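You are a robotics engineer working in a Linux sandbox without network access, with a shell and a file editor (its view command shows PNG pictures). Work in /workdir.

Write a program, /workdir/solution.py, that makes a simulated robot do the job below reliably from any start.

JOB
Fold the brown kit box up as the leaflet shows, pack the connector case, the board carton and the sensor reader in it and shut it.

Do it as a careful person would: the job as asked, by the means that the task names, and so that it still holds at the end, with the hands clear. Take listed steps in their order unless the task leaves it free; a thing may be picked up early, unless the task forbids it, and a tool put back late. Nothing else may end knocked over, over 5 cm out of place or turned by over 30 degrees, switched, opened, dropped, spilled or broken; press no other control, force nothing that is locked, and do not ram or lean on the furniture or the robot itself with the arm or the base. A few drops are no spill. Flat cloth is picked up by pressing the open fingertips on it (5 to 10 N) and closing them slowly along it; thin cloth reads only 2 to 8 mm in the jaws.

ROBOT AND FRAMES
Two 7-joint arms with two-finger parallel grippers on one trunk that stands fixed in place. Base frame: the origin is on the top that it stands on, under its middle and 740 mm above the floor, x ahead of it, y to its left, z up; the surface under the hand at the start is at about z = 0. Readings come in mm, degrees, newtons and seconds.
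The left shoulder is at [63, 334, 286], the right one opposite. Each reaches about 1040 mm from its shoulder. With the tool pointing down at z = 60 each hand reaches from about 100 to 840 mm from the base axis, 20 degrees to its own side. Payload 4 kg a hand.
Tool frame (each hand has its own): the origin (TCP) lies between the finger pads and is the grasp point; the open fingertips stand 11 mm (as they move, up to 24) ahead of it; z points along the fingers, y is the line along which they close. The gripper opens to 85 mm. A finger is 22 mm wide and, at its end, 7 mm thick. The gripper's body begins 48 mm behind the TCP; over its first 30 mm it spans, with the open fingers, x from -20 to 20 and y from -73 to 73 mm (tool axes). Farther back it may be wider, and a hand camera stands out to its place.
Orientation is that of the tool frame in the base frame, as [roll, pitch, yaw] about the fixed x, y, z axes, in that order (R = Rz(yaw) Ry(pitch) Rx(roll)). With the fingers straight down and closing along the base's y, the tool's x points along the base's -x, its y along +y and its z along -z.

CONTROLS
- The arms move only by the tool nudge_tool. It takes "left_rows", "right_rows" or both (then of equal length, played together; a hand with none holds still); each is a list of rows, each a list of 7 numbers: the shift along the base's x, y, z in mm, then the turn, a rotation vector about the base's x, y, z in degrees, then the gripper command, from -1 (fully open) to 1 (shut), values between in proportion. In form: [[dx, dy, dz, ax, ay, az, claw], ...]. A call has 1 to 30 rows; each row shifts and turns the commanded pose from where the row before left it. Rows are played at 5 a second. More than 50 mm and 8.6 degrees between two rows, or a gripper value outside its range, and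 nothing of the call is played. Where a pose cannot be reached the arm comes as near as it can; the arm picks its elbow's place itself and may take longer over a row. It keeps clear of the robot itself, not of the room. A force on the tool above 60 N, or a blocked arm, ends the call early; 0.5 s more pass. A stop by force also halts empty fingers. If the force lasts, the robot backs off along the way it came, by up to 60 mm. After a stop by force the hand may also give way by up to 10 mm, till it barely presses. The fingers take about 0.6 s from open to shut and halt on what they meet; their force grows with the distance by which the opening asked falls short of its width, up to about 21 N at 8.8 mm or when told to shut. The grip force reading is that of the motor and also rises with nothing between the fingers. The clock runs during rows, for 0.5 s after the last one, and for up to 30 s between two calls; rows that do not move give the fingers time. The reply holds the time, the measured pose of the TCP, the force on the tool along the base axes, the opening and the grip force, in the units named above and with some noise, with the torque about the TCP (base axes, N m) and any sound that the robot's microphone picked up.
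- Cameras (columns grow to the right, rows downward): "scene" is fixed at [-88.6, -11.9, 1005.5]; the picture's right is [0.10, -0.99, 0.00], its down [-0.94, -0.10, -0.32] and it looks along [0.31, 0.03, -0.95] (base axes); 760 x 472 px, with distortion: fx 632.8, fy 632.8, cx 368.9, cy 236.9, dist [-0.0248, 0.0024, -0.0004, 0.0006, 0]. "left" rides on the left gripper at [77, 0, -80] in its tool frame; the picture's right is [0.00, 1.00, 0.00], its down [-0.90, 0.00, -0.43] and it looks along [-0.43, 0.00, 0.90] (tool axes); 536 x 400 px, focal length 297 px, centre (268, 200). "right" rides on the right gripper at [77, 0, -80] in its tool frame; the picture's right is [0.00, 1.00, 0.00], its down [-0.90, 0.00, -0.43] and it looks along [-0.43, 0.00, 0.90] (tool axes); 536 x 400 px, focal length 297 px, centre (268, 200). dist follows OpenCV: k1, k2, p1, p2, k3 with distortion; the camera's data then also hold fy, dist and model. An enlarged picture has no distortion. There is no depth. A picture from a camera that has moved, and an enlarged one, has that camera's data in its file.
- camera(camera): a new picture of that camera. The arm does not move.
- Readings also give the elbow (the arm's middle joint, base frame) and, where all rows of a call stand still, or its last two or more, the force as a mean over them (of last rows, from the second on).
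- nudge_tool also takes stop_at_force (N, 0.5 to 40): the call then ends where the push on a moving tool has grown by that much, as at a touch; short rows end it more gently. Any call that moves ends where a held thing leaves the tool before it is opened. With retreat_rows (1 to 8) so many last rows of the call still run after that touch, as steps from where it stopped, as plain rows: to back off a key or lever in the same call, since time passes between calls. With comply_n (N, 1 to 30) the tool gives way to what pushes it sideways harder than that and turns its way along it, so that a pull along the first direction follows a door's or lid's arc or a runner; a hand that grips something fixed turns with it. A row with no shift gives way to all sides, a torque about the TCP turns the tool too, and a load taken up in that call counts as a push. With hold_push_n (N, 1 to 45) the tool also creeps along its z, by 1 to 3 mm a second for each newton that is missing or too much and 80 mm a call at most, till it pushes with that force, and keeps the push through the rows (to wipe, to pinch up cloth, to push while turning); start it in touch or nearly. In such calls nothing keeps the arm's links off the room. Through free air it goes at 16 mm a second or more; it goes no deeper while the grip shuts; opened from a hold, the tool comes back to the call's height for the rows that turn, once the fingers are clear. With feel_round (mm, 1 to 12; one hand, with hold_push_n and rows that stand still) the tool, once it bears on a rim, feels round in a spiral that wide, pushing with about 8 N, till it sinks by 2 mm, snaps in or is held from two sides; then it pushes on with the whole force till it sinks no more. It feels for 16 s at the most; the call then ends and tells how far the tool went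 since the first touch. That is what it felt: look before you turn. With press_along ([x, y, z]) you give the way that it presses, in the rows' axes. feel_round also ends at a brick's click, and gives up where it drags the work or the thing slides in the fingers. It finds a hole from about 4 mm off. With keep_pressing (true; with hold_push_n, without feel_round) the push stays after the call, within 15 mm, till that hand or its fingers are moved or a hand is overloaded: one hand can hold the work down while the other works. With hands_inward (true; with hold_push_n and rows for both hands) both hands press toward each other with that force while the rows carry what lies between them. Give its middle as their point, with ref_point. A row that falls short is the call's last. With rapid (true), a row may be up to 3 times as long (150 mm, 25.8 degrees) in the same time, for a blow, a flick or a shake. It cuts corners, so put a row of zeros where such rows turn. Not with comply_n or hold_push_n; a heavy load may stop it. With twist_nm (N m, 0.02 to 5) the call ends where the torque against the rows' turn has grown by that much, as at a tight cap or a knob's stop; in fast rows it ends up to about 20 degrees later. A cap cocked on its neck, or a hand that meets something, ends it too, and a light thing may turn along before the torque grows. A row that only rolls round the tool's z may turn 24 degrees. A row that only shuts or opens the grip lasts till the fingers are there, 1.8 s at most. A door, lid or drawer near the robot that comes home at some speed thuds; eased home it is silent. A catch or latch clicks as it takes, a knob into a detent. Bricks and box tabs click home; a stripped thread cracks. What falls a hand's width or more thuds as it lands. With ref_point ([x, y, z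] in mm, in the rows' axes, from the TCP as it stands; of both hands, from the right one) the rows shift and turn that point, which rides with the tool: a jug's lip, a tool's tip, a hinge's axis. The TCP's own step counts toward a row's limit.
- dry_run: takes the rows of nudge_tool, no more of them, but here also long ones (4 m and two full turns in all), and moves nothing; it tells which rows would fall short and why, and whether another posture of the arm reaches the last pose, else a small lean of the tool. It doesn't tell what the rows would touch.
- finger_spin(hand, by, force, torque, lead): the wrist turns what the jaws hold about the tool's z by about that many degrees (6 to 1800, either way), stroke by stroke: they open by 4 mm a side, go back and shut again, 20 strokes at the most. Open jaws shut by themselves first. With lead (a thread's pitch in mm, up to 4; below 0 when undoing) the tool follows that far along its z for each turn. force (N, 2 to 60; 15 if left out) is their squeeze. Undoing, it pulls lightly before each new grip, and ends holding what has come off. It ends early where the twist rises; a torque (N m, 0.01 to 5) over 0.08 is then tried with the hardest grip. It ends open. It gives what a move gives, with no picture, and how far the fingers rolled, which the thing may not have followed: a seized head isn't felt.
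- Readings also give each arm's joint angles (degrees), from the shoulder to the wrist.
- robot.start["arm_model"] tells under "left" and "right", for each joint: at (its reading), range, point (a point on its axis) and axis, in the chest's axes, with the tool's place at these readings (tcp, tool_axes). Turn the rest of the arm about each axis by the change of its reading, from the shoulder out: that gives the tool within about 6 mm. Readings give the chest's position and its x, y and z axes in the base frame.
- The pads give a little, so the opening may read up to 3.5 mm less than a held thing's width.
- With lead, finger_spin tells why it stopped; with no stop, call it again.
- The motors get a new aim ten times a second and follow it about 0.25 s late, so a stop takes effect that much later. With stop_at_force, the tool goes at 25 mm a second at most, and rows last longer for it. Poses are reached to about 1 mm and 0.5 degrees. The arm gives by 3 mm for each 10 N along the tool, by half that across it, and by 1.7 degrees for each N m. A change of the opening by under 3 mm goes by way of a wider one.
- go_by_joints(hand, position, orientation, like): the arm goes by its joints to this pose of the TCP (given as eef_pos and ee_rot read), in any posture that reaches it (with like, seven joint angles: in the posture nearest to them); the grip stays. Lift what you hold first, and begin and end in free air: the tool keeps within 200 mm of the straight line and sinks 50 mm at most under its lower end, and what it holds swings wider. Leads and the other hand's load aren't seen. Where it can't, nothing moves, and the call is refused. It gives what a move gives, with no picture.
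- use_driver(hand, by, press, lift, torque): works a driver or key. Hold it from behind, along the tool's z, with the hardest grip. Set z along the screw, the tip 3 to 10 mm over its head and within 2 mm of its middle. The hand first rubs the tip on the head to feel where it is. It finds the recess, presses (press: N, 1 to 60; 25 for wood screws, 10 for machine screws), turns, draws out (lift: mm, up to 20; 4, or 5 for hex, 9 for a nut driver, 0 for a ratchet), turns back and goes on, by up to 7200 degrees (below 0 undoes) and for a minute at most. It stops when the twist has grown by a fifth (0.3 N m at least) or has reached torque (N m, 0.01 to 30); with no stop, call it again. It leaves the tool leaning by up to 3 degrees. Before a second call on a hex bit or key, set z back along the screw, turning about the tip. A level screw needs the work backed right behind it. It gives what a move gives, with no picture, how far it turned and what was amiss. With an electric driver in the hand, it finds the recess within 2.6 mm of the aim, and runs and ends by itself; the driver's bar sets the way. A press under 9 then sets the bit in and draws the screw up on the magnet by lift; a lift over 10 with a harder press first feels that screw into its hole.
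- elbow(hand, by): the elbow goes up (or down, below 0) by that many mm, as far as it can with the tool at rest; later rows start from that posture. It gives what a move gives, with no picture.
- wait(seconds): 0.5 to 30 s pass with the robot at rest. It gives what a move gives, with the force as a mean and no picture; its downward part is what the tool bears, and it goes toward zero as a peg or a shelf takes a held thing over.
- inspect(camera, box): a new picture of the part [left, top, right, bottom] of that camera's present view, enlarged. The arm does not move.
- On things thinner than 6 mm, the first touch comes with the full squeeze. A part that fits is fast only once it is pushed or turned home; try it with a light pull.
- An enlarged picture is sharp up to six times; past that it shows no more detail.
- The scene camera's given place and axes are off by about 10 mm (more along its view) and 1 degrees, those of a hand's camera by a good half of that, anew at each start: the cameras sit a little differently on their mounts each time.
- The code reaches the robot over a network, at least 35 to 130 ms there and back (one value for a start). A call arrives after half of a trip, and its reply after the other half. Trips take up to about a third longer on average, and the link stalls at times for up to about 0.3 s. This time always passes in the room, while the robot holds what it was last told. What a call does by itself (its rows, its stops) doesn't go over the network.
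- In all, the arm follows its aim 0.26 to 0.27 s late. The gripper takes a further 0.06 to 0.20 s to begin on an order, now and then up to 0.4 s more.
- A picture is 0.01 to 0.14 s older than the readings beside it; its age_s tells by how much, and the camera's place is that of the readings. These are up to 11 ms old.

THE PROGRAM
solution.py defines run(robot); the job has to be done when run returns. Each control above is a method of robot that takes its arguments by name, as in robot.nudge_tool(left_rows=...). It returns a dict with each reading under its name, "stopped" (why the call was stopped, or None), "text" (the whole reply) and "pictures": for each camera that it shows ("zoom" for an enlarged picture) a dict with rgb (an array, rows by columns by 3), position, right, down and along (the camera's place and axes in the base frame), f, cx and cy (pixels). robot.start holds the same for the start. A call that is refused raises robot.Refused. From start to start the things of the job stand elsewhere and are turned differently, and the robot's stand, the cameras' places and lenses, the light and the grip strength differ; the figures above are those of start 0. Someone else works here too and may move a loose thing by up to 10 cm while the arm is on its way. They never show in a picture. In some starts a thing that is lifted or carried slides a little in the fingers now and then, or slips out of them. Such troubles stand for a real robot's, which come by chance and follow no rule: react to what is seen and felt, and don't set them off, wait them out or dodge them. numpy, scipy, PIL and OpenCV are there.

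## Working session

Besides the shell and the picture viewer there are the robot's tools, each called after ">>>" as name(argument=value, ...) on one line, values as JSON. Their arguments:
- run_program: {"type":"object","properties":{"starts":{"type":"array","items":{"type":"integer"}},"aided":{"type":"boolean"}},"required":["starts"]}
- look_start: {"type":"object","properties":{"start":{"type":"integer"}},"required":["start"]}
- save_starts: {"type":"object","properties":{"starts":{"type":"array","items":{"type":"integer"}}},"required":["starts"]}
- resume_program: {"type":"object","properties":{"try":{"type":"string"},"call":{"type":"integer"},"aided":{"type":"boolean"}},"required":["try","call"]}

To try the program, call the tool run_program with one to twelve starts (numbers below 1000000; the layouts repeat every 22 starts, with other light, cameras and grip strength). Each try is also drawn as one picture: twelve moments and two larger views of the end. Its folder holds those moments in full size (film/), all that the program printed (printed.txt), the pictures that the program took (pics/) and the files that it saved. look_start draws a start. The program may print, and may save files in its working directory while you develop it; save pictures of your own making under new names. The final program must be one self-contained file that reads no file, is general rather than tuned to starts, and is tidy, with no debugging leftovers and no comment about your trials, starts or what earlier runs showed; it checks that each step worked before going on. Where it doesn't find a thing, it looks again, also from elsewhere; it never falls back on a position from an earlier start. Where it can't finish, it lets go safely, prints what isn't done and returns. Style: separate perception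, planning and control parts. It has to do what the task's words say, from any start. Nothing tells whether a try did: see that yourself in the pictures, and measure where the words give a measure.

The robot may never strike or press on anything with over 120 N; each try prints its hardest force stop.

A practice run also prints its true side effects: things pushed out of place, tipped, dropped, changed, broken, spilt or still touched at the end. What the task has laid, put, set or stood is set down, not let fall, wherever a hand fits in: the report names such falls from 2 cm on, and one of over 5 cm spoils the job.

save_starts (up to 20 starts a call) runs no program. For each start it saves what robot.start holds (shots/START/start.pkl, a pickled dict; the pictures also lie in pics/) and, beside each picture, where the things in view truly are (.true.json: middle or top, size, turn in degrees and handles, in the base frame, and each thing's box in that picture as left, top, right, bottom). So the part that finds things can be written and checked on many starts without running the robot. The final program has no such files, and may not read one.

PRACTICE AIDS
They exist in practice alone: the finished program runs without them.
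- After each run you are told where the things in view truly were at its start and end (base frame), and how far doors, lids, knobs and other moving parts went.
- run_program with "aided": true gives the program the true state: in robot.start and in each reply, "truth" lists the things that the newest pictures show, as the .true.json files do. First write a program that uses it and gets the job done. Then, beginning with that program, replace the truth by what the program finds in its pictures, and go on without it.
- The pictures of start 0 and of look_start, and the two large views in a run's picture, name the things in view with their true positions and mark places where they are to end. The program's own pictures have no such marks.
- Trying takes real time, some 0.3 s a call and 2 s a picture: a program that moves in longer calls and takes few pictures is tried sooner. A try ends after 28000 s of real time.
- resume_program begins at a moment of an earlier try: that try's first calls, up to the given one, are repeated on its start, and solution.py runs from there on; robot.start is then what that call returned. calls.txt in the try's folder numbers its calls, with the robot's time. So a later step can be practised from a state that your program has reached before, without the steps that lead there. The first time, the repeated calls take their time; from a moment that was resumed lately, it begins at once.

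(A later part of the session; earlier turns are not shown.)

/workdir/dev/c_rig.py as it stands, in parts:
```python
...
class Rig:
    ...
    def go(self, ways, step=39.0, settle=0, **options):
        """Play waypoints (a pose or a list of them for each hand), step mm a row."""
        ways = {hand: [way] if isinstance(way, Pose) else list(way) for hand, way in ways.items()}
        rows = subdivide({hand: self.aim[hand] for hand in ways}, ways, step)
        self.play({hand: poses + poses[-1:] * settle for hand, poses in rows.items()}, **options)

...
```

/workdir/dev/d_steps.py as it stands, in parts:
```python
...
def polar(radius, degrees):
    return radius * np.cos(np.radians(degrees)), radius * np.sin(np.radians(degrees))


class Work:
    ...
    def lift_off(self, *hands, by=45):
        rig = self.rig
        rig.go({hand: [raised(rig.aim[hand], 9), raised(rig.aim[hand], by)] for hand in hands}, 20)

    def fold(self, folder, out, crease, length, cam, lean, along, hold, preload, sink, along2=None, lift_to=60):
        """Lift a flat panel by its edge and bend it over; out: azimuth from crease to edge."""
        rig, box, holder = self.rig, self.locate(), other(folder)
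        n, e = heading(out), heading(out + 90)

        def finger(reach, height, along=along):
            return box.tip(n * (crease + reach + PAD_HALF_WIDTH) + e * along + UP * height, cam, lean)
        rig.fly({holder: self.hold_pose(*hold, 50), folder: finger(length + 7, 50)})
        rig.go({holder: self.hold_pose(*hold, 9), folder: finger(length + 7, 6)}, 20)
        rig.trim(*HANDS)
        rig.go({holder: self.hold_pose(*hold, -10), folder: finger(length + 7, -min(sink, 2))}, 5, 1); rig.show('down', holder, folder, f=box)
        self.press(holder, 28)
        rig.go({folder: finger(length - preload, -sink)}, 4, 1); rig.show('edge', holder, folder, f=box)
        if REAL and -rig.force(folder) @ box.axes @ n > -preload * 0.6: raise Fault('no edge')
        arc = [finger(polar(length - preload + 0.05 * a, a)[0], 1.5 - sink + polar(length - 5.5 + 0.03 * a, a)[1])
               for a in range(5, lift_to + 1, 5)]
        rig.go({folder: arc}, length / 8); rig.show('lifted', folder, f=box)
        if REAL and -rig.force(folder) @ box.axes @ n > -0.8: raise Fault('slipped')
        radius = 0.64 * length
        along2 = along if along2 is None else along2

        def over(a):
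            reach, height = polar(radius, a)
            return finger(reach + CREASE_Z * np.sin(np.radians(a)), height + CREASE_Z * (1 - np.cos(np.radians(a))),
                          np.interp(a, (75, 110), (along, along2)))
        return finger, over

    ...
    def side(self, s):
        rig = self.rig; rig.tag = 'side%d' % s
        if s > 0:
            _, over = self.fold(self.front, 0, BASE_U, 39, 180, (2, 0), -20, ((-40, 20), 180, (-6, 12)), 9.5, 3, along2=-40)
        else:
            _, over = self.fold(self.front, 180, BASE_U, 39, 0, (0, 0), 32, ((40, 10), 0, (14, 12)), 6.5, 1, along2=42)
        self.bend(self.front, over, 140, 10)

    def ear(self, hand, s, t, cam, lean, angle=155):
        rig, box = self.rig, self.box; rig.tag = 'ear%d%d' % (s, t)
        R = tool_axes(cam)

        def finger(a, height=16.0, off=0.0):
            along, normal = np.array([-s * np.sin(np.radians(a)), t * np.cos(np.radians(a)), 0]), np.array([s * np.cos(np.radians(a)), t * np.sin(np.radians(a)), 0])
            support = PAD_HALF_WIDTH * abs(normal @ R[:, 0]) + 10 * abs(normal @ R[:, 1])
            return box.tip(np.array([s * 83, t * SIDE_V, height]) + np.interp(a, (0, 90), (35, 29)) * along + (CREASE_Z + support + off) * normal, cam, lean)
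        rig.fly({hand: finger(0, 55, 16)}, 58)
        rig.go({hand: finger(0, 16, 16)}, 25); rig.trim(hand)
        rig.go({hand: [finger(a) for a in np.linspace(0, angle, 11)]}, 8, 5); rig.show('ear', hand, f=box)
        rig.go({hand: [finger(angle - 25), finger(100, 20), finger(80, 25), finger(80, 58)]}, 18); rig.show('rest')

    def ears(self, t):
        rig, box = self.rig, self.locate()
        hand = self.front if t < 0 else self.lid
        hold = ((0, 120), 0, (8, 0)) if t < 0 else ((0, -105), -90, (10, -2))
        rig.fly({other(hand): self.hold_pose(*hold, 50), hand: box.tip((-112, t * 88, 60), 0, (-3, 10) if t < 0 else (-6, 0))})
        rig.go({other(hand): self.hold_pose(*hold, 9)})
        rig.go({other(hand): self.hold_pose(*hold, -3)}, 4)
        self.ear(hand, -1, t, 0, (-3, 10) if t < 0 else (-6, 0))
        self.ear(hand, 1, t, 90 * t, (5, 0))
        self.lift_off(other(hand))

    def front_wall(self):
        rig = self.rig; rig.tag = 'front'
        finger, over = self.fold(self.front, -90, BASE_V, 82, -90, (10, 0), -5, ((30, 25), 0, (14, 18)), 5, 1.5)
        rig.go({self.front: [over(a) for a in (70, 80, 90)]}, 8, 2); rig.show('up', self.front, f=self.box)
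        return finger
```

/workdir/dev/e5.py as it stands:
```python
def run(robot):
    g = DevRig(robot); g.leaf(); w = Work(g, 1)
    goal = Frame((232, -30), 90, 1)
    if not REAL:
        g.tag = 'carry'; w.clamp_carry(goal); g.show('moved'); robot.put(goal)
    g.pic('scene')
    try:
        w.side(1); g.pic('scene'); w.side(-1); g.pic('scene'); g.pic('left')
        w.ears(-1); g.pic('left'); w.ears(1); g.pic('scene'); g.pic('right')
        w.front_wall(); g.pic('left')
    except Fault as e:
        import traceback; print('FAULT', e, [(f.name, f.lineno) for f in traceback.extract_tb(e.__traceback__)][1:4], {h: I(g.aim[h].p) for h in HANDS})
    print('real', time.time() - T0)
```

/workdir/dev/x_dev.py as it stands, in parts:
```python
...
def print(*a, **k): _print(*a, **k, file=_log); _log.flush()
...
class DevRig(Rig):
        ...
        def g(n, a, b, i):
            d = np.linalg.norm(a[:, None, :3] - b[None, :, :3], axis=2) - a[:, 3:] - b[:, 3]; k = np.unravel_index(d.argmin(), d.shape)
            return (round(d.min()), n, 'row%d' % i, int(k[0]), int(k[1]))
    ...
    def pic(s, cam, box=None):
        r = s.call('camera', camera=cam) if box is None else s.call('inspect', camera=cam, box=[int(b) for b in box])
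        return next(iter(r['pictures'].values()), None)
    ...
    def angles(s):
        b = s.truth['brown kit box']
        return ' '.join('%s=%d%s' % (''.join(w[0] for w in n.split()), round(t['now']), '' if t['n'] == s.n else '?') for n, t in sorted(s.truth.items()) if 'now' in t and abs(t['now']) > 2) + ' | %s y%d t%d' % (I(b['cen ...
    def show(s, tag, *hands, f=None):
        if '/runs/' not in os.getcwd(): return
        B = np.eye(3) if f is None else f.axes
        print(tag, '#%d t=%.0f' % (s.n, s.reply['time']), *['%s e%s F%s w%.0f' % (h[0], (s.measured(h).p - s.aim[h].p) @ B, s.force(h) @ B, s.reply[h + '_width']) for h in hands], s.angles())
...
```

```bash
cd /workdir && cat runs/022*/log.txt | cut -c1-200
```

```text
down #4 t=48 l e[ 0.5  0.7 10.7] F[-0.9  9.8 33.4] w0 r e[ 0.9 -0.2  1.8] F[-0.6 -2.3  6.3] w0  | 233 -31 1 y0 t0
edge #5 t=50 l e[ 0.5  0.6 10.7] F[-0.9 10.9 34.3] w0 r e[8.9 1.4 2.6] F[10.  -3.2  7.8] w0  | 233 -31 2 y0 t0
lifted #6 t=53 r e[7.9 1.3 1.3] F[ 8.6 -1.3  4.5] w0 rs=50 | 233 -31 1 y0 t0
over #7 t=58 r e[2.  1.5 0.1] F[ 1.6 -0.9  2.9] w0 rs=133 | 233 -31 1 y0 t0
rest #9 t=61 rs=72 | 232 -32 2 y-1 t0
down #17 t=90 l e[-0.7  0.5 11.1] F[-4.5  5.  26.1] w0 r e[-0.9 -0.9  0.8] F[ 0.  -0.5  3.7] w0 rs=72 | 232 -32 2 y-1 t0
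edge #18 t=92 l e[-0.5  0.5 11.1] F[-3.8  5.  26.3] w0 r e[-5.5 -1.1  0.9] F[-12.2  -0.4   4.3] w0 rs=72 | 233 -32 2 y-1 t0
lifted #19 t=95 r e[-3.8 -2.3  0.9] F[-5.3 -0.7  2.2] w0 ls=55 rs=72 | 233 -33 1 y0 t0
over #20 t=99 r e[-1.5 -0.3  1.6] F[-3.   1.8  2.1] w0 ls=131 rs=72 | 234 -33 1 y0 t0
rest #22 t=102 ls=71 rs=72 | 234 -33 2 y0 t0
ear #30 t=114 r e[ -4.  -15.3   1.5] F[ -8.  -23.8   8.8] w0 fw=-6 iw=2 lfe=73 ls=94 rs=72? wt=3 | 240 -10 3 y-2 t2
rest #31 t=116 lfe=37 ls=71 rs=72? | 241 -10 2 y-2 t0
ear #34 t=126 r e[-1.   0.  -1.4] F[ 0.2 -0.9  0. ] w0 lfe=37? ls=71? rfe=114 rs=70 | 241 -10 2 y-2 t0
rest #35 t=128 lfe=37? ls=71? rfe=60 rs=70 | 241 -10 2 y-2 t0
  !ear-11 #45 clear 39 slack 3 | l 87 28 8 142 15 9 -93 left-post row1 15 6
  !ear-11 #46 clear 46 slack 3 | l 75 31 2 130 15 17 -85 left-post row0 15 6
ear #46 t=147 l e[-1.7 -0.5  1.4] F[0.4 0.3 1.1] w0 lbe=153 lfe=37 ls=65 rfe=60? rs=70 | 241 -11 2 y-2 t0
rest #47 t=149 lbe=82 lfe=37 ls=64 rfe=60? rs=70 | 241 -11 2 y-2 t0
ear #51 t=159 l e[-1.4 -0.4 -1.9] F[-0.8 -0.2  0.3] w0 lbe=82 lfe=37 ls=64 rbe=153 rfe=60? rs=66 | 241 -11 2 y-2 t0
rest #52 t=161 lbe=82 lfe=37 ls=64 rbe=82 rfe=60? rs=65 | 241 -11 2 y-2 t0
down #61 t=175 l e[-3.9 -0.9 10.7] F[-7.4  3.7 26.6] w0 r e[ 0.3 -0.   0.7] F[ 1.2 -2.6  5. ] w0 lbe=82 lfe=37 ls=64 rbe=83 rfe=60 rs=82 | 245 -12 2 y-2 t0
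edge #62 t=177 l e[-3.5 -0.5 10.6] F[-6.2  4.3 27.3] w0 r e[-0.7 -5.6  0.9] F[  3.1 -16.3   9.3] w0 lbe=82 lfe=37 ls=64 rbe=83 rfe=60 rs=82 | 245 -11 2 y-2 t0
lifted #63 t=180 r e[-1.2  0.8  0.1] F[0.3 0.6 0.3] w0 fw=2 lbe=82 lfe=37 ls=64 rbe=83 rfe=60 rs=82 wt=3 | 245 -11 1 y-2 t0
FAULT slipped [('front_wall', 635), ('fold', 585)] {'left': '278 20 17', 'right': '236 -119 93'}
real 195.89440202713013
```

```bash
cd /workdir
python3 - <<'E'
s=open('dev/d_steps.py').read()
s=s.replace("def ear(self, hand, s, t, cam, lean, angle=155)","def ear(self, hand, s, t, cam, lean0, lean1, angle=155)")
s=s.replace("def finger(a, height=16.0, off=0.0):\n","def finger(a, height=9.0, off=0.0):\n            lean = np.array(lean0) + np.clip((a - 40) / 50, 0, 1) * (np.array(lean1) - lean0)\n")
s=s.replace("finger(0, 16, 16)","finger(0, 9, 14)").replace("finger(100, 20), finger(80, 25)","finger(100, 14), finger(75, 22)").replace("finger(80, 58)","finger(75, 58)")
s=s.replace("np.array([s * 83,","np.array([s * 81,")
s=s.replace("self.ear(hand, -1, t, 0, (-3, 10) if t < 0 else (-6, 0))","self.ear(hand, -1, t, 0, *(((-12, 9), (-2, 3)) if t < 0 else ((-7, -1), (0, 0))))").replace("90 * t, (5, 0))","90 * t, (7, 0), (2, 0))")
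s=s.replace("60), 0, (-3, 10) if t < 0 else (-6, 0))})","60), 0, (-12, 9) if t < 0 else (-7, -1))})")
s=s.replace("def fold(self, folder, out, crease, length, cam, lean, along, hold, preload, sink, along2=None, lift_to=60):","def fold(self, folder, out, crease, length, cam, lean, along, hold, preload, sink, along2=None, lift_to=60, relax=0.05):")
s=s.replace("length - preload + 0.05 * a","length - preload + relax * a").replace("polar(length - 5.5 + 0.03 * a, a)[1]","polar(0.86 * length + 0.03 * a, a)[1]")
s=s.replace("(10, 0), -5, ((30, 25), 0, (14, 18)), 5, 1.5)","(10, 0), -5, ((5, 25), 0, (8, 20)), 4, 1, lift_to=45, relax=-0.1, along2=-35)")
s=s.replace("""        return finger

""","""        self.rig.pic('left')
        for a, (reach, height) in [(15, (-7, 64)), (35, (-16, 62)), (55, (-22, 56)), (75, (-27, 50)), (90, (-28, 44))]:
            rig.go({self.front: finger(reach, height, -35)}, 5, 1); rig.show('roll%d' % a, self.front, f=self.box); rig.pic('left'); print(rig.angles())
        rig.go({self.front: [finger(-20, 58, -35), finger(5, 66, -35), finger(20, 90, -35)]}, 10); self.lift_off(self.lid); rig.show('rest')

""")
s=s.replace("(10, 0), -5, ((5, 25)","(10, 0), -5, ((5, 25)").replace("(75, 110), (along, along2)","(60, 100), (along, along2)")
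open('dev/d_steps.py','w').write(s)
s=open('dev/e5.py').read()
s=s.replace("        w.side(1); g.pic('scene'); w.side(-1); g.pic('scene'); g.pic('left')\n","        if not REAL: w.side(1); w.side(-1)\n")
open('dev/e5.py','w').write(s)
E
./mk.sh a_geom.py b_arm.py c_rig.py x_dev.py d_steps.py e5.py; python3 fake.py 6 | tail -n +13 | cut -c1-150; sed -n 34,38p runs/022_start6/calls.txt
```

```text
  !ear-1-1 #39 clear 30 slack 4 | r 65 32 -5 133 18 19 -87 right-post row0 23 13
  swing ear1-1 r 236 -136 94 | 42 21 4 132 -16 35 -114 | dq 0 dt 3.0
  swing ear1-1 l 117 58 94 | 89 19 4 134 13 27 -97 | dq 0 dt 3.0
  swing ear11 l 343 58 82 | 39 33 -1 109 -6 43 -126 | dq 0 dt 3.0
  swing front l 240 3 94 | 30 27 -18 129 -36 20 -13 | dq 0 dt 3.0
  swing front r 231 -187 94 | 37 19 5 137 -12 34 -110 | dq 0 dt 3.0
  !front #69 clear 8 slack 5 | l 25 39 -26 131 -39 5 -6 | r 33 31 1 140 -18 18 -104 right-leaf/lamp row2
  !front #70 clear 4 slack 5 | l 24 43 -29 131 -39 1 -5 | r 32 33 0 140 -19 17 -104 right-leaf/lamp row3
  !front #71 clear 7 slack 5 | r 34 33 0 139 -19 17 -105 right-leaf/lamp row0
 | 232 -30 2 y0 t0
 | 232 -30 2 y0 t0
 | 232 -30 2 y0 t0
 | 232 -30 2 y0 t0
 | 232 -30 2 y0 t0
real 3.499802350997925
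sim time 152
34 100.7 s nudge_tool
35 102.0 s nudge_tool
36 102.1 s camera
37 102.3 s camera
38 104.1 s nudge_tool
```

>>> resume_program(try="022_start6", call=37, aided=true)

```text
start 6: the program ran to its end; ended at 179 s after 40 calls; force stops 0; side effects: kit box is still touched; picture: runs/023_start6/film.png
truly, at the start (base frame, mm): brown kit box middle [146.0, 22.0, 2.0], turned -80.0 degrees; connector case middle [3.0, 176.0, 9.0], turned -16.0 degrees; brown kit box inside top [147.0, 22.0, 3.0], turned -80.0 degrees; board carton middle [238.0, 309.0, 9.0], turned 127.0 degrees; sensor reader middle [267.0, -304.0, 9.0], turned -68.0 degrees; box leaflet middle [483.0, -78.0, 133.0], turned -97.0 degrees; brown kit box right lid wing middle [308.0, -38.0, 2.0], turned to 0.0 degrees (shut 90.0, open 0.0); brown kit box lid flap middle [357.0, 57.0, 2.0], turned to 0.0 degrees (shut 90.0, open 0.0); brown kit box lid middle [291.0, 46.0, 2.0], turned to -0.0 degrees (shut 90.0, open 0.0); brown kit box right back ear middle [236.0, -60.0, 2.0], turned to 0.0 degrees (shut 90.0, open 0.0); brown kit box back wall middle [221.0, 35.0, 2.0], turned to -0.0 degrees (shut 90.0, open 0.0); brown kit box left lid wing middle [279.0, 132.0, 2.0], turned to 0.0 degrees (shut 90.0, open 0.0); brown kit box right side middle [162.0, -73.0, 2.0], turned to 0.0 degrees (shut 90.0, open 0.0); hub hood middle [245.0, 725.0, 40.0], turned -90.0 degrees; brown kit box left back ear middle [204.0, 129.0, 2.0], turned to 0.0 degrees (shut 90.0, open 0.0)
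truly, at the end (base frame, mm): brown kit box middle [234.0, -33.0, 1.0], turned 0.0 degrees; connector case middle [3.0, 176.0, 9.0], turned -16.0 degrees; brown kit box inside top [234.0, -31.0, 3.0], turned 0.0 degrees; board carton middle [238.0, 309.0, 9.0], turned 127.0 degrees; sensor reader middle [267.0, -304.0, 9.0], turned -68.0 degrees; brown kit box back wall middle [234.0, 44.0, 1.0], turned to 0.2 degrees (shut 90.0, open 0.0); brown kit box right back ear middle [298.0, 23.0, 28.0], turned to 82.5 degrees (shut 90.0, open 0.0); brown kit box inner wall middle [233.0, -153.0, 9.0], turned to -1.5 degrees (shut 90.0, open 0.0); brown kit box wall top middle [233.0, -132.0, 3.0], turned to 17.1 degrees (shut 90.0, open 0.0); brown kit box left back ear middle [170.0, 23.0, 28.0], turned to 83.7 degrees (shut 90.0, open 0.0); brown kit box right side middle [318.0, -33.0, 19.0], turned to 65.9 degrees (shut 90.0, open 0.0); brown kit box front wall middle [233.0, -109.0, 2.0], turned to -0.0 degrees (shut 90.0, open 0.0); brown kit box left side middle [149.0, -32.0, 20.0], turned to 66.9 degrees (shut 90.0, open 0.0); brown kit box right front ear middle [296.0, -90.0, 29.0], turned to 81.2 degrees (shut 90.0, open 0.0); brown kit box left front ear middle [172.0, -88.0, 29.0], turned to 83.6 degrees (shut 90.0, open 0.0); brown kit box lid middle [234.0, 115.0, 2.0], turned to 0.0 degrees (shut 90.0, open 0.0)
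truly, parts that move: brown kit box right lid wing turns from 90 (shut) to 0 (open) degrees: 0 at the start, 0 to 0.2 on the way, 0.2 at the end; brown kit box lid flap turns from 90 (shut) to 0 (open) degrees: 0 at the start, 0 to 0.1 on the way, 0.1 at the end; brown kit box lid turns from 90 (shut) to 0 (open) degrees: -0 at the start, -0 to 0.2 on the way, 0 at the end; brown kit box right back ear turns from 90 (shut) to 0 (open) degrees: 0 at the start, -0.5 to 154.4 on the way, 82.5 at the end; brown kit box back wall turns from 90 (shut) to 0 (open) degrees: -0 at the start, -0.1 to 0.3 on the way, 0.2 at the end; brown kit box left lid wing turns from 90 (shut) to 0 (open) degrees: 0 at the start, 0 to 0.3 on the way, 0.3 at the end; brown kit box right side turns from 90 (shut) to 0 (open) degrees: 0 at the start, 0 to 133.9 on the way, 65.9 at the end; brown kit box left back ear turns from 90 (shut) to 0 (open) degrees: 0 at the start, 0 to 156.9 on the way, 83.7 at the end
```

```bash
cd /workdir && cat runs/023*/log.txt | cut -c1-200
```

```text
  !ear-1-1 #6 clear 28 slack 4 | r 99 31 12 141 21 18 -109 right-post row0 23 14
  !ear-1-1 #7 clear 33 slack 3 | r 65 31 -5 133 19 18 -87 right-post row0 23 13
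ear #7 t=114 r e[-0.9  1.4  1.2] F[0.6 0.4 0.6] w0 lfe=156 ls=67 rs=72? | 234 -33 2 y0 t0
rest #8 t=116 lfe=84 ls=66 rs=72? | 234 -33 2 y0 t0
ear #11 t=126 r e[-1.4 -0.4 -1.7] F[-0.5 -0.2  0.9] w0 lfe=84? ls=66? rfe=152 rs=66 | 234 -33 2 y0 t0
rest #12 t=128 lfe=84? ls=66? rfe=81 rs=65 | 234 -33 2 y0 t0
ear #23 t=146 l e[-1.7 -0.6  1.2] F[ 1.5 -0.8  0.5] w0 lbe=157 lfe=84 ls=67 rfe=81 rs=65 | 234 -33 2 y0 t0
rest #24 t=148 lbe=84 lfe=84 ls=67 rfe=81 rs=65 | 234 -33 2 y0 t0
ear #28 t=158 l e[-0.5 -0.1 -2.5] F[-0.4 -0.5  0.5] w0 lbe=84 lfe=84 ls=67? rbe=154 rfe=81 rs=66 | 234 -33 2 y0 t0
rest #29 t=160 lbe=84 lfe=84 ls=67? rbe=82 rfe=81 rs=66 | 234 -33 2 y0 t0
  !front #38 clear 3 slack 5 | l 24 43 -28 131 -37 2 -7 | r 32 33 0 140 -19 17 -103 right-leaf/lamp row3
down #38 t=175 l e[-0.5  0.  10.3] F[-0.1  2.4 24.7] w0 r e[ 0.  -0.1  0.3] F[ 1.4 -2.8  5.2] w0 lbe=84 lfe=84 ls=67 rbe=82 rfe=81 rs=66 | 234 -33 1 y0 t0
edge #39 t=176 l e[-0.5  0.  10.3] F[-0.6  2.1 25. ] w0 r e[-1.1 -4.2  0.4] F[  2.7 -14.3   9. ] w0 lbe=84 lfe=84 ls=67 rbe=82 rfe=81 rs=66 | 234 -33 1 y0 t0
lifted #40 t=179 r e[ 0.3  2.  -2. ] F[-0.7 -0.2  0.7] w0 lbe=84 lfe=84 ls=67 rbe=82 rfe=81 rs=66 wt=17 | 234 -33 1 y0 t0
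FAULT slipped [('front_wall', 636), ('fold', 585)] {'left': '242 0 16', 'right': '233 -153 76'}
real 244.64577198028564
```

```bash
cd /workdir; ls; cat mk.sh; wc -l dev/*
```

```text
dev
fake.py
geo0.py
mk.sh
mont.py
old
pics
runs
shots
solution.py
start0
v
vis.py
#!/bin/bash
cd /workdir/dev; cat "$@" > ../solution.py; python3 -c "import ast;ast.parse(open('/workdir/solution.py').read())"
  111 dev/a_geom.py
  192 dev/b_arm.py
  139 dev/c_rig.py
  130 dev/d_steps.py
   13 dev/e5.py
   70 dev/x_dev.py
  655 total
```

```bash
cd /workdir; cat dev/a_geom.py dev/b_arm.py
```

```text
import itertools
from collections import namedtuple

import cv2
import numpy as np
from scipy.spatial.transform import Rotation

# --------------------------------------------------------------------------
# Geometry
# --------------------------------------------------------------------------

HANDS = ("left", "right")
UP = np.array([0.0, 0.0, 1.0])
PAD_HALF_WIDTH = 11.0
PAD_THICKNESS = 6.5
FULL_OPENING = 85.0

Pose = namedtuple("Pose", "p R w")  # TCP, tool axes, opening


class Fault(Exception):
    """A step did not go as planned."""


def unit(v):
    v = np.asarray(v, float)
    return v / np.linalg.norm(v)


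def heading(degrees):
    a = np.radians(degrees)
    return np.array([np.cos(a), np.sin(a), 0.0])


def azimuth(v):
    return float(np.degrees(np.arctan2(v[1], v[0])))


def wrap(degrees, period=360.0):
    return (degrees + period / 2) % period - period / 2


def turn(rotation_vector):
    """Matrix of a rotation vector given in degrees."""
    return cv2.Rodrigues(np.radians(np.asarray(rotation_vector, float)))[0]


def turn_vector(R):
    return Rotation.from_matrix(R).as_rotvec(degrees=True)


def other(hand):
    return "left" if hand == "right" else "right"


def tool_axes(cam, lean=(0.0, 0.0)):
    """Fingers down, camera side toward azimuth cam, wrist leaning by the vector lean (degrees)."""
    x = heading(cam)
    return turn([-lean[1], lean[0], 0.0]) @ np.column_stack([x, np.cross(-UP, x), -UP])


def cam_and_lean(R):
    """The inverse of tool_axes."""
    back = -R[:, 2]
    flat = np.hypot(back[0], back[1])
    lean = back[:2] * (np.degrees(np.arctan2(flat, back[2])) / max(flat, 1e-9))
    return azimuth(turn([lean[1], -lean[0], 0.0]) @ R[:, 0]), lean


def finger_length(opening):
    """How far the fingertips stand ahead of the TCP."""
    return float(np.interp(opening, [0, 10, 20, 30, 42, 55, 65, 75, 85],
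                           [24, 24, 23.7, 23, 21.7, 19.6, 17.3, 14.5, 11]))


def tip_pose(point, R, w=0.0, offset=(0.0, 0.0)):
    """Pose with the fingertips' middle (plus offset in tool x, y) over point and their lowest corner at its height."""
    p = np.asarray(point, float) - R @ [offset[0], offset[1], finger_length(w)]
    drop = (PAD_HALF_WIDTH * abs(R[2, 0]) + (w / 2 + PAD_THICKNESS) * abs(R[2, 1])
            - finger_length(w) * R[2, 2])
    return Pose(np.array([p[0], p[1], point[2] + drop]), R, w)


def raised(pose, by):
    return pose._replace(p=pose.p + by * UP)


class Frame:
    """Axes of the box: v runs toward the lid and u across; mirror = -1 makes them left-handed."""

    def __init__(self, centre, v_azimuth, mirror=1):
        self.centre = np.array([centre[0], centre[1], 0.0])
        self.v_azimuth, self.mirror = float(v_azimuth), mirror
        self.axes = np.column_stack([mirror * heading(v_azimuth - 90), heading(v_azimuth), UP])

    def world(self, points):
        return self.centre + np.asarray(points, float) @ self.axes.T

    def local(self, points):
        return (np.asarray(points, float) - self.centre) @ self.axes

    def place(self, pose):
        """A pose given in these axes, in the base frame."""
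        return Pose(self.world(pose.p), self.axes @ pose.R * [1, self.mirror, 1], pose.w)

    def tip(self, point, cam, lean=(0.0, 0.0), w=0.0, pad=None):
        """Fingertip pose; with pad (a direction) the point is on the inner face of the pad on that side."""
        R = tool_axes(cam, lean)
        side = 0.0 if pad is None else np.sign(R[:2, 1] @ np.asarray(pad[:2], float))
        return self.place(tip_pose(point, R, w, (0.0, side * w / 2)))


# --------------------------------------------------------------------------
# Planning: arm model and clearances
# --------------------------------------------------------------------------

def hand_spheres(w):
    """The gripper as spheres (x, y, z, radius) in the tool frame."""
    tip = finger_length(w)
    spheres = [(0, 0, -58, 22), (0, 0, -95, 42), (-22, 0, -105, 36), (77, 0, -92, 24), (52, 0, -108, 24)]
    for s in (-1, 1):
        spheres += [(0, s * (w / 2 + 3), tip - 11, 12), (0, s * (w / 2 + 5), tip - 28, 12),
                    (0, s * (w / 2 + 16), -22, 17), (0, s * (33 + 0.25 * w), -43, 20),
                    (0, s * (42 + 0.1 * w), -62, 21), (0, s * 25, -72, 23)]
    return np.array(spheres, float)


def chain(a, b, radius, count):
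    return np.column_stack([np.linspace(a, b, count), np.full(count, float(radius))])


def gap(a, b):
    """Smallest distance between two sets of spheres."""
    distance = np.linalg.norm(a[:, None, :3] - b[None, :, :3], axis=2)
    return float((distance - a[:, 3:] - b[:, 3]).min())


class Arm:
    """Kinematics of one arm; like the controller, it follows the tool with the least joint motion."""

    def __init__(self, model, chest):
        self.q0 = np.array(model["at"], float)
        self.points = np.array(model["point"], float) + chest
        self.axes = np.array([unit(a) for a in model["axis"]])
        self.tcp = np.array(model["tcp"], float) + chest
        self.tool = np.array(model["tool_axes"], float).T
        self.limits = np.array(model["range"], float)
        self.shoulder = self.points[1]
        self.column = chain(self.points[0] * [1, 1, 0], self.shoulder, 52, 7)

    def forward(self, q):
        R, t = np.eye(3), np.zeros(3)
        points, axes = np.empty((7, 3)), np.empty((7, 3))
        for i in range(7):
            points[i], axes[i] = R @ self.points[i] + t, R @ self.axes[i]
            step = turn(axes[i] * (q[i] - self.q0[i]))
            t, R = step @ (t - points[i]) + points[i], step @ R
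        return R @ self.tcp + t, R @ self.tool, points, axes

    def follow(self, q, pose, rounds=10, mobility=1.0):
        """Joint angles at a pose near that of q, or None."""
        for _ in range(rounds):
            p, R, points, axes = self.forward(q)
            error = np.r_[pose.p - p, 300 * cv2.Rodrigues(pose.R @ R.T)[0][:, 0]]
            if np.abs(error).max() < 0.5:
                return q
            J = np.vstack([np.cross(axes, p - points).T, 300 * axes.T]) * mobility
            step = mobility * (J.T @ np.linalg.solve(J @ J.T + 25 * np.eye(6), error))
            q = q + np.degrees(step * min(1.0, 0.4 / np.abs(step).max()))
        return None

    def posture(self, pose):
        """Joint angles at a pose with the elbow up, but swung clear of the lamp, or None."""
        wrist = pose.p - WRIST * pose.R[:, 2] - self.shoulder
        span, side = np.linalg.norm(wrist), self.axes[0, 2]
        if not 200 < span < UPPER_ARM + FOREARM - 5:
            return None
        inner = np.degrees(np.arccos((UPPER_ARM ** 2 + span ** 2 - FOREARM ** 2) / (2 * UPPER_ARM * span)))
        q2 = np.degrees(np.arccos(wrist[2] / span)) - inner
        q4 = np.degrees(np.arccos((span ** 2 - UPPER_ARM ** 2 - FOREARM ** 2) / (2 * UPPER_ARM * FOREARM)))
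        cam, lean = cam_and_lean(pose.R)
        seed = np.array([side * azimuth(wrist), q2, 0, q4, 0, 180 - q2 - q4 + lean @ unit(wrist[:2]),
                         side * wrap(cam - azimuth(wrist))])
        q = self.follow(seed, pose, 30, np.array([1, 1, 0.6, 1, 1, 1, 2]))
        for _ in range(8):
            if q is None or self.forward(q)[2][3] @ LAMP_DIRECTION < LAMP_DISTANCE - 125:
                break
            q = self.follow(q + [0, 0, 7, 0, 0, 0, 0], pose, 30, np.array([1, 1, 0, 1, 1, 1, 2]))
        return q

    def slack(self, q):
        """Degrees left to the nearest joint limit."""
        return float(np.minimum(q - self.limits[:, 0], self.limits[:, 1] - q).min())

    def spheres(self, q, w):
        p, R, points, _ = self.forward(q)
        hand = hand_spheres(w)
        hand[:, :3] = p + hand[:, :3] @ R.T
        return np.vstack([hand, chain(p - 135 * R[:, 2], points[5], 47, 6),
                          chain(points[5], points[3], 52, 7), chain(points[3], points[1], 55, 8)[:-2]])

    def ease(self, point, room=285.0):
        """The least lean (base axes) that keeps the wrist that far from the shoulder with the fingertips at point."""
        away = np.asarray(point, float)[:2] - self.shoulder[:2]
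        return unit(away) * np.degrees(np.arcsin(np.clip((room - np.linalg.norm(away)) / 334, 0, 0.8)))

    def twist(self, pose):
        """The camera's azimuth, counted on from the arm's own so that it stays within the last joint's range."""
        arm = azimuth(pose.p - WRIST * pose.R[:, 2] - self.shoulder)
        return arm + wrap(cam_and_lean(pose.R)[0] - arm)


class Room:
    """What the arms have to keep clear of."""

    def __init__(self):
        self.post = np.vstack([chain([0, 0, 10], [0, 0, 70], 47, 3), chain([-10, 0, 92], [42, 0, 92], 30, 4),
                               chain([0, 0, 120], [-70, 0, 800], 26, 22)])
        self.lamp = LAMP_DISTANCE
        self.leaflet = None  # a point on its foot line and the level direction away from the robot

    def clearance(self, spheres):
        above = spheres[:, 2] - LAMP_UNDERSIDE
        short = self.lamp - spheres[:, :3] @ LAMP_DIRECTION
        lamp = np.where(above > 0, short - LAMP_LEAN * above, np.hypot(np.maximum(short, 0), above))
        least = min(gap(spheres, self.post), (lamp - spheres[:, 3]).min())
        if self.leaflet is not None:
            foot, away = self.leaflet
            offset = spheres[:, :3] - foot
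            normal = away * np.cos(LEAFLET_LEAN) - UP * np.sin(LEAFLET_LEAN)
            front = -offset @ normal
            beside = np.abs(offset @ np.cross(UP, away)) - LEAFLET_HALF_WIDTH
            least = min(least, float((np.maximum(front, beside) - spheres[:, 3]).min()))
        return least


LEAFLET_LEAN = np.radians(35.0)
LEAFLET_HALF_WIDTH = 215.0
LAMP_DIRECTION, LAMP_DISTANCE, LAMP_UNDERSIDE, LAMP_LEAN = heading(-42), 425.0, 455.0, 0.18
UPPER_ARM, FOREARM, WRIST = 421.0, 314.0, 310.0

TURNING_PLACES = [(270, 140), (200, 60), (330, 230)]  # for the left hand; mirrored for the right


def own_clearance(arms, room, hand, body):
    """Distance of an arm from all that stands still."""
    return min(room.clearance(body), gap(body, arms[other(hand)].column), gap(body[:-13], arms[hand].column))


def route(arms, room, q, starts, goals, widths, height):
    """Joint moves (hand, pose, angles), one arm at a time, that take the hands to their goals with room to spare."""
    stops, detours, sweeps = {}, {}, {}
    for hand in HANDS:
        stops[hand, "start"] = starts[hand], q[hand]
        detours[hand] = [[]]
        goal = goals.get(hand, starts[hand])
        stops[hand, "goal"] = goal, arms[hand].posture(goal) if hand in goals else q[hand]
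        for k, (x, y) in enumerate(TURNING_PLACES):
            place = np.array([x, y if hand == "left" else -y, height + 50])
            for name, pose in (("out", starts[hand]), ("in", goal)):
                via = Pose(place, tool_axes(cam_and_lean(pose.R)[0], arms[hand].ease(place)), pose.w)
                stops[hand, (name, k)] = via, arms[hand].posture(via)
            detours[hand] += [[("out", k)], [("in", k)], [("out", k), ("in", k)]]

    def sweep(hand, a, b):
        if (hand, a, b) not in sweeps:
            qa, qb = stops[hand, a][1], stops[hand, b][1]
            if qa is None or qb is None or arms[hand].slack(qb) < 1 and b != "goal":
                sweeps[hand, a, b] = -np.inf, []
            else:
                count = int(np.abs((qb - qa) * [1, 1, 1, 1, 0.5, 0.7, 0.3]).max() / 4) + 2
                bodies = [arms[hand].spheres(angles, widths[hand]) for angles in np.linspace(qa, qb, count)]
                sweeps[hand, a, b] = min(min(own_clearance(arms, room, hand, body),
                                             (body[:, 2] - body[:, 3]).min() - height + 30) for body in bodies[1:]), bodies
        return sweeps[hand, a, b]

    plans = []
    for first in goals:
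        second = other(first)
        for a, b in itertools.product(detours[first], detours[second] if second in goals else [[]]):
            a = [(first, name) for name in a + ["goal"]]
            b = [(second, name) for name in b + ["goal"]] if second in goals else []
            plans += [a + b] + ([a[:-1] + b + a[-1:]] if len(a) > 1 and b else [])
    best = -np.inf, None
    for plan in sorted(plans, key=len):
        at, score = {hand: "start" for hand in HANDS}, np.inf
        for hand, name in plan:
            own, bodies = sweep(hand, at[hand], name)
            score = min(score, own)
            if score > best[0]:
                still = arms[other(hand)].spheres(stops[other(hand), at[other(hand)]][1], widths[other(hand)])
                score = min([score] + [gap(body, still) for body in bodies[1:]])
            if score <= best[0]:
                break
            at[hand] = name
        else:
            best = score + 1, plan
            if score > 6:
                break
    if best[0] < -3:
        raise Fault("no free way for the hands")
    return [(hand, *stops[hand, name]) for hand, name in best[1]]
```

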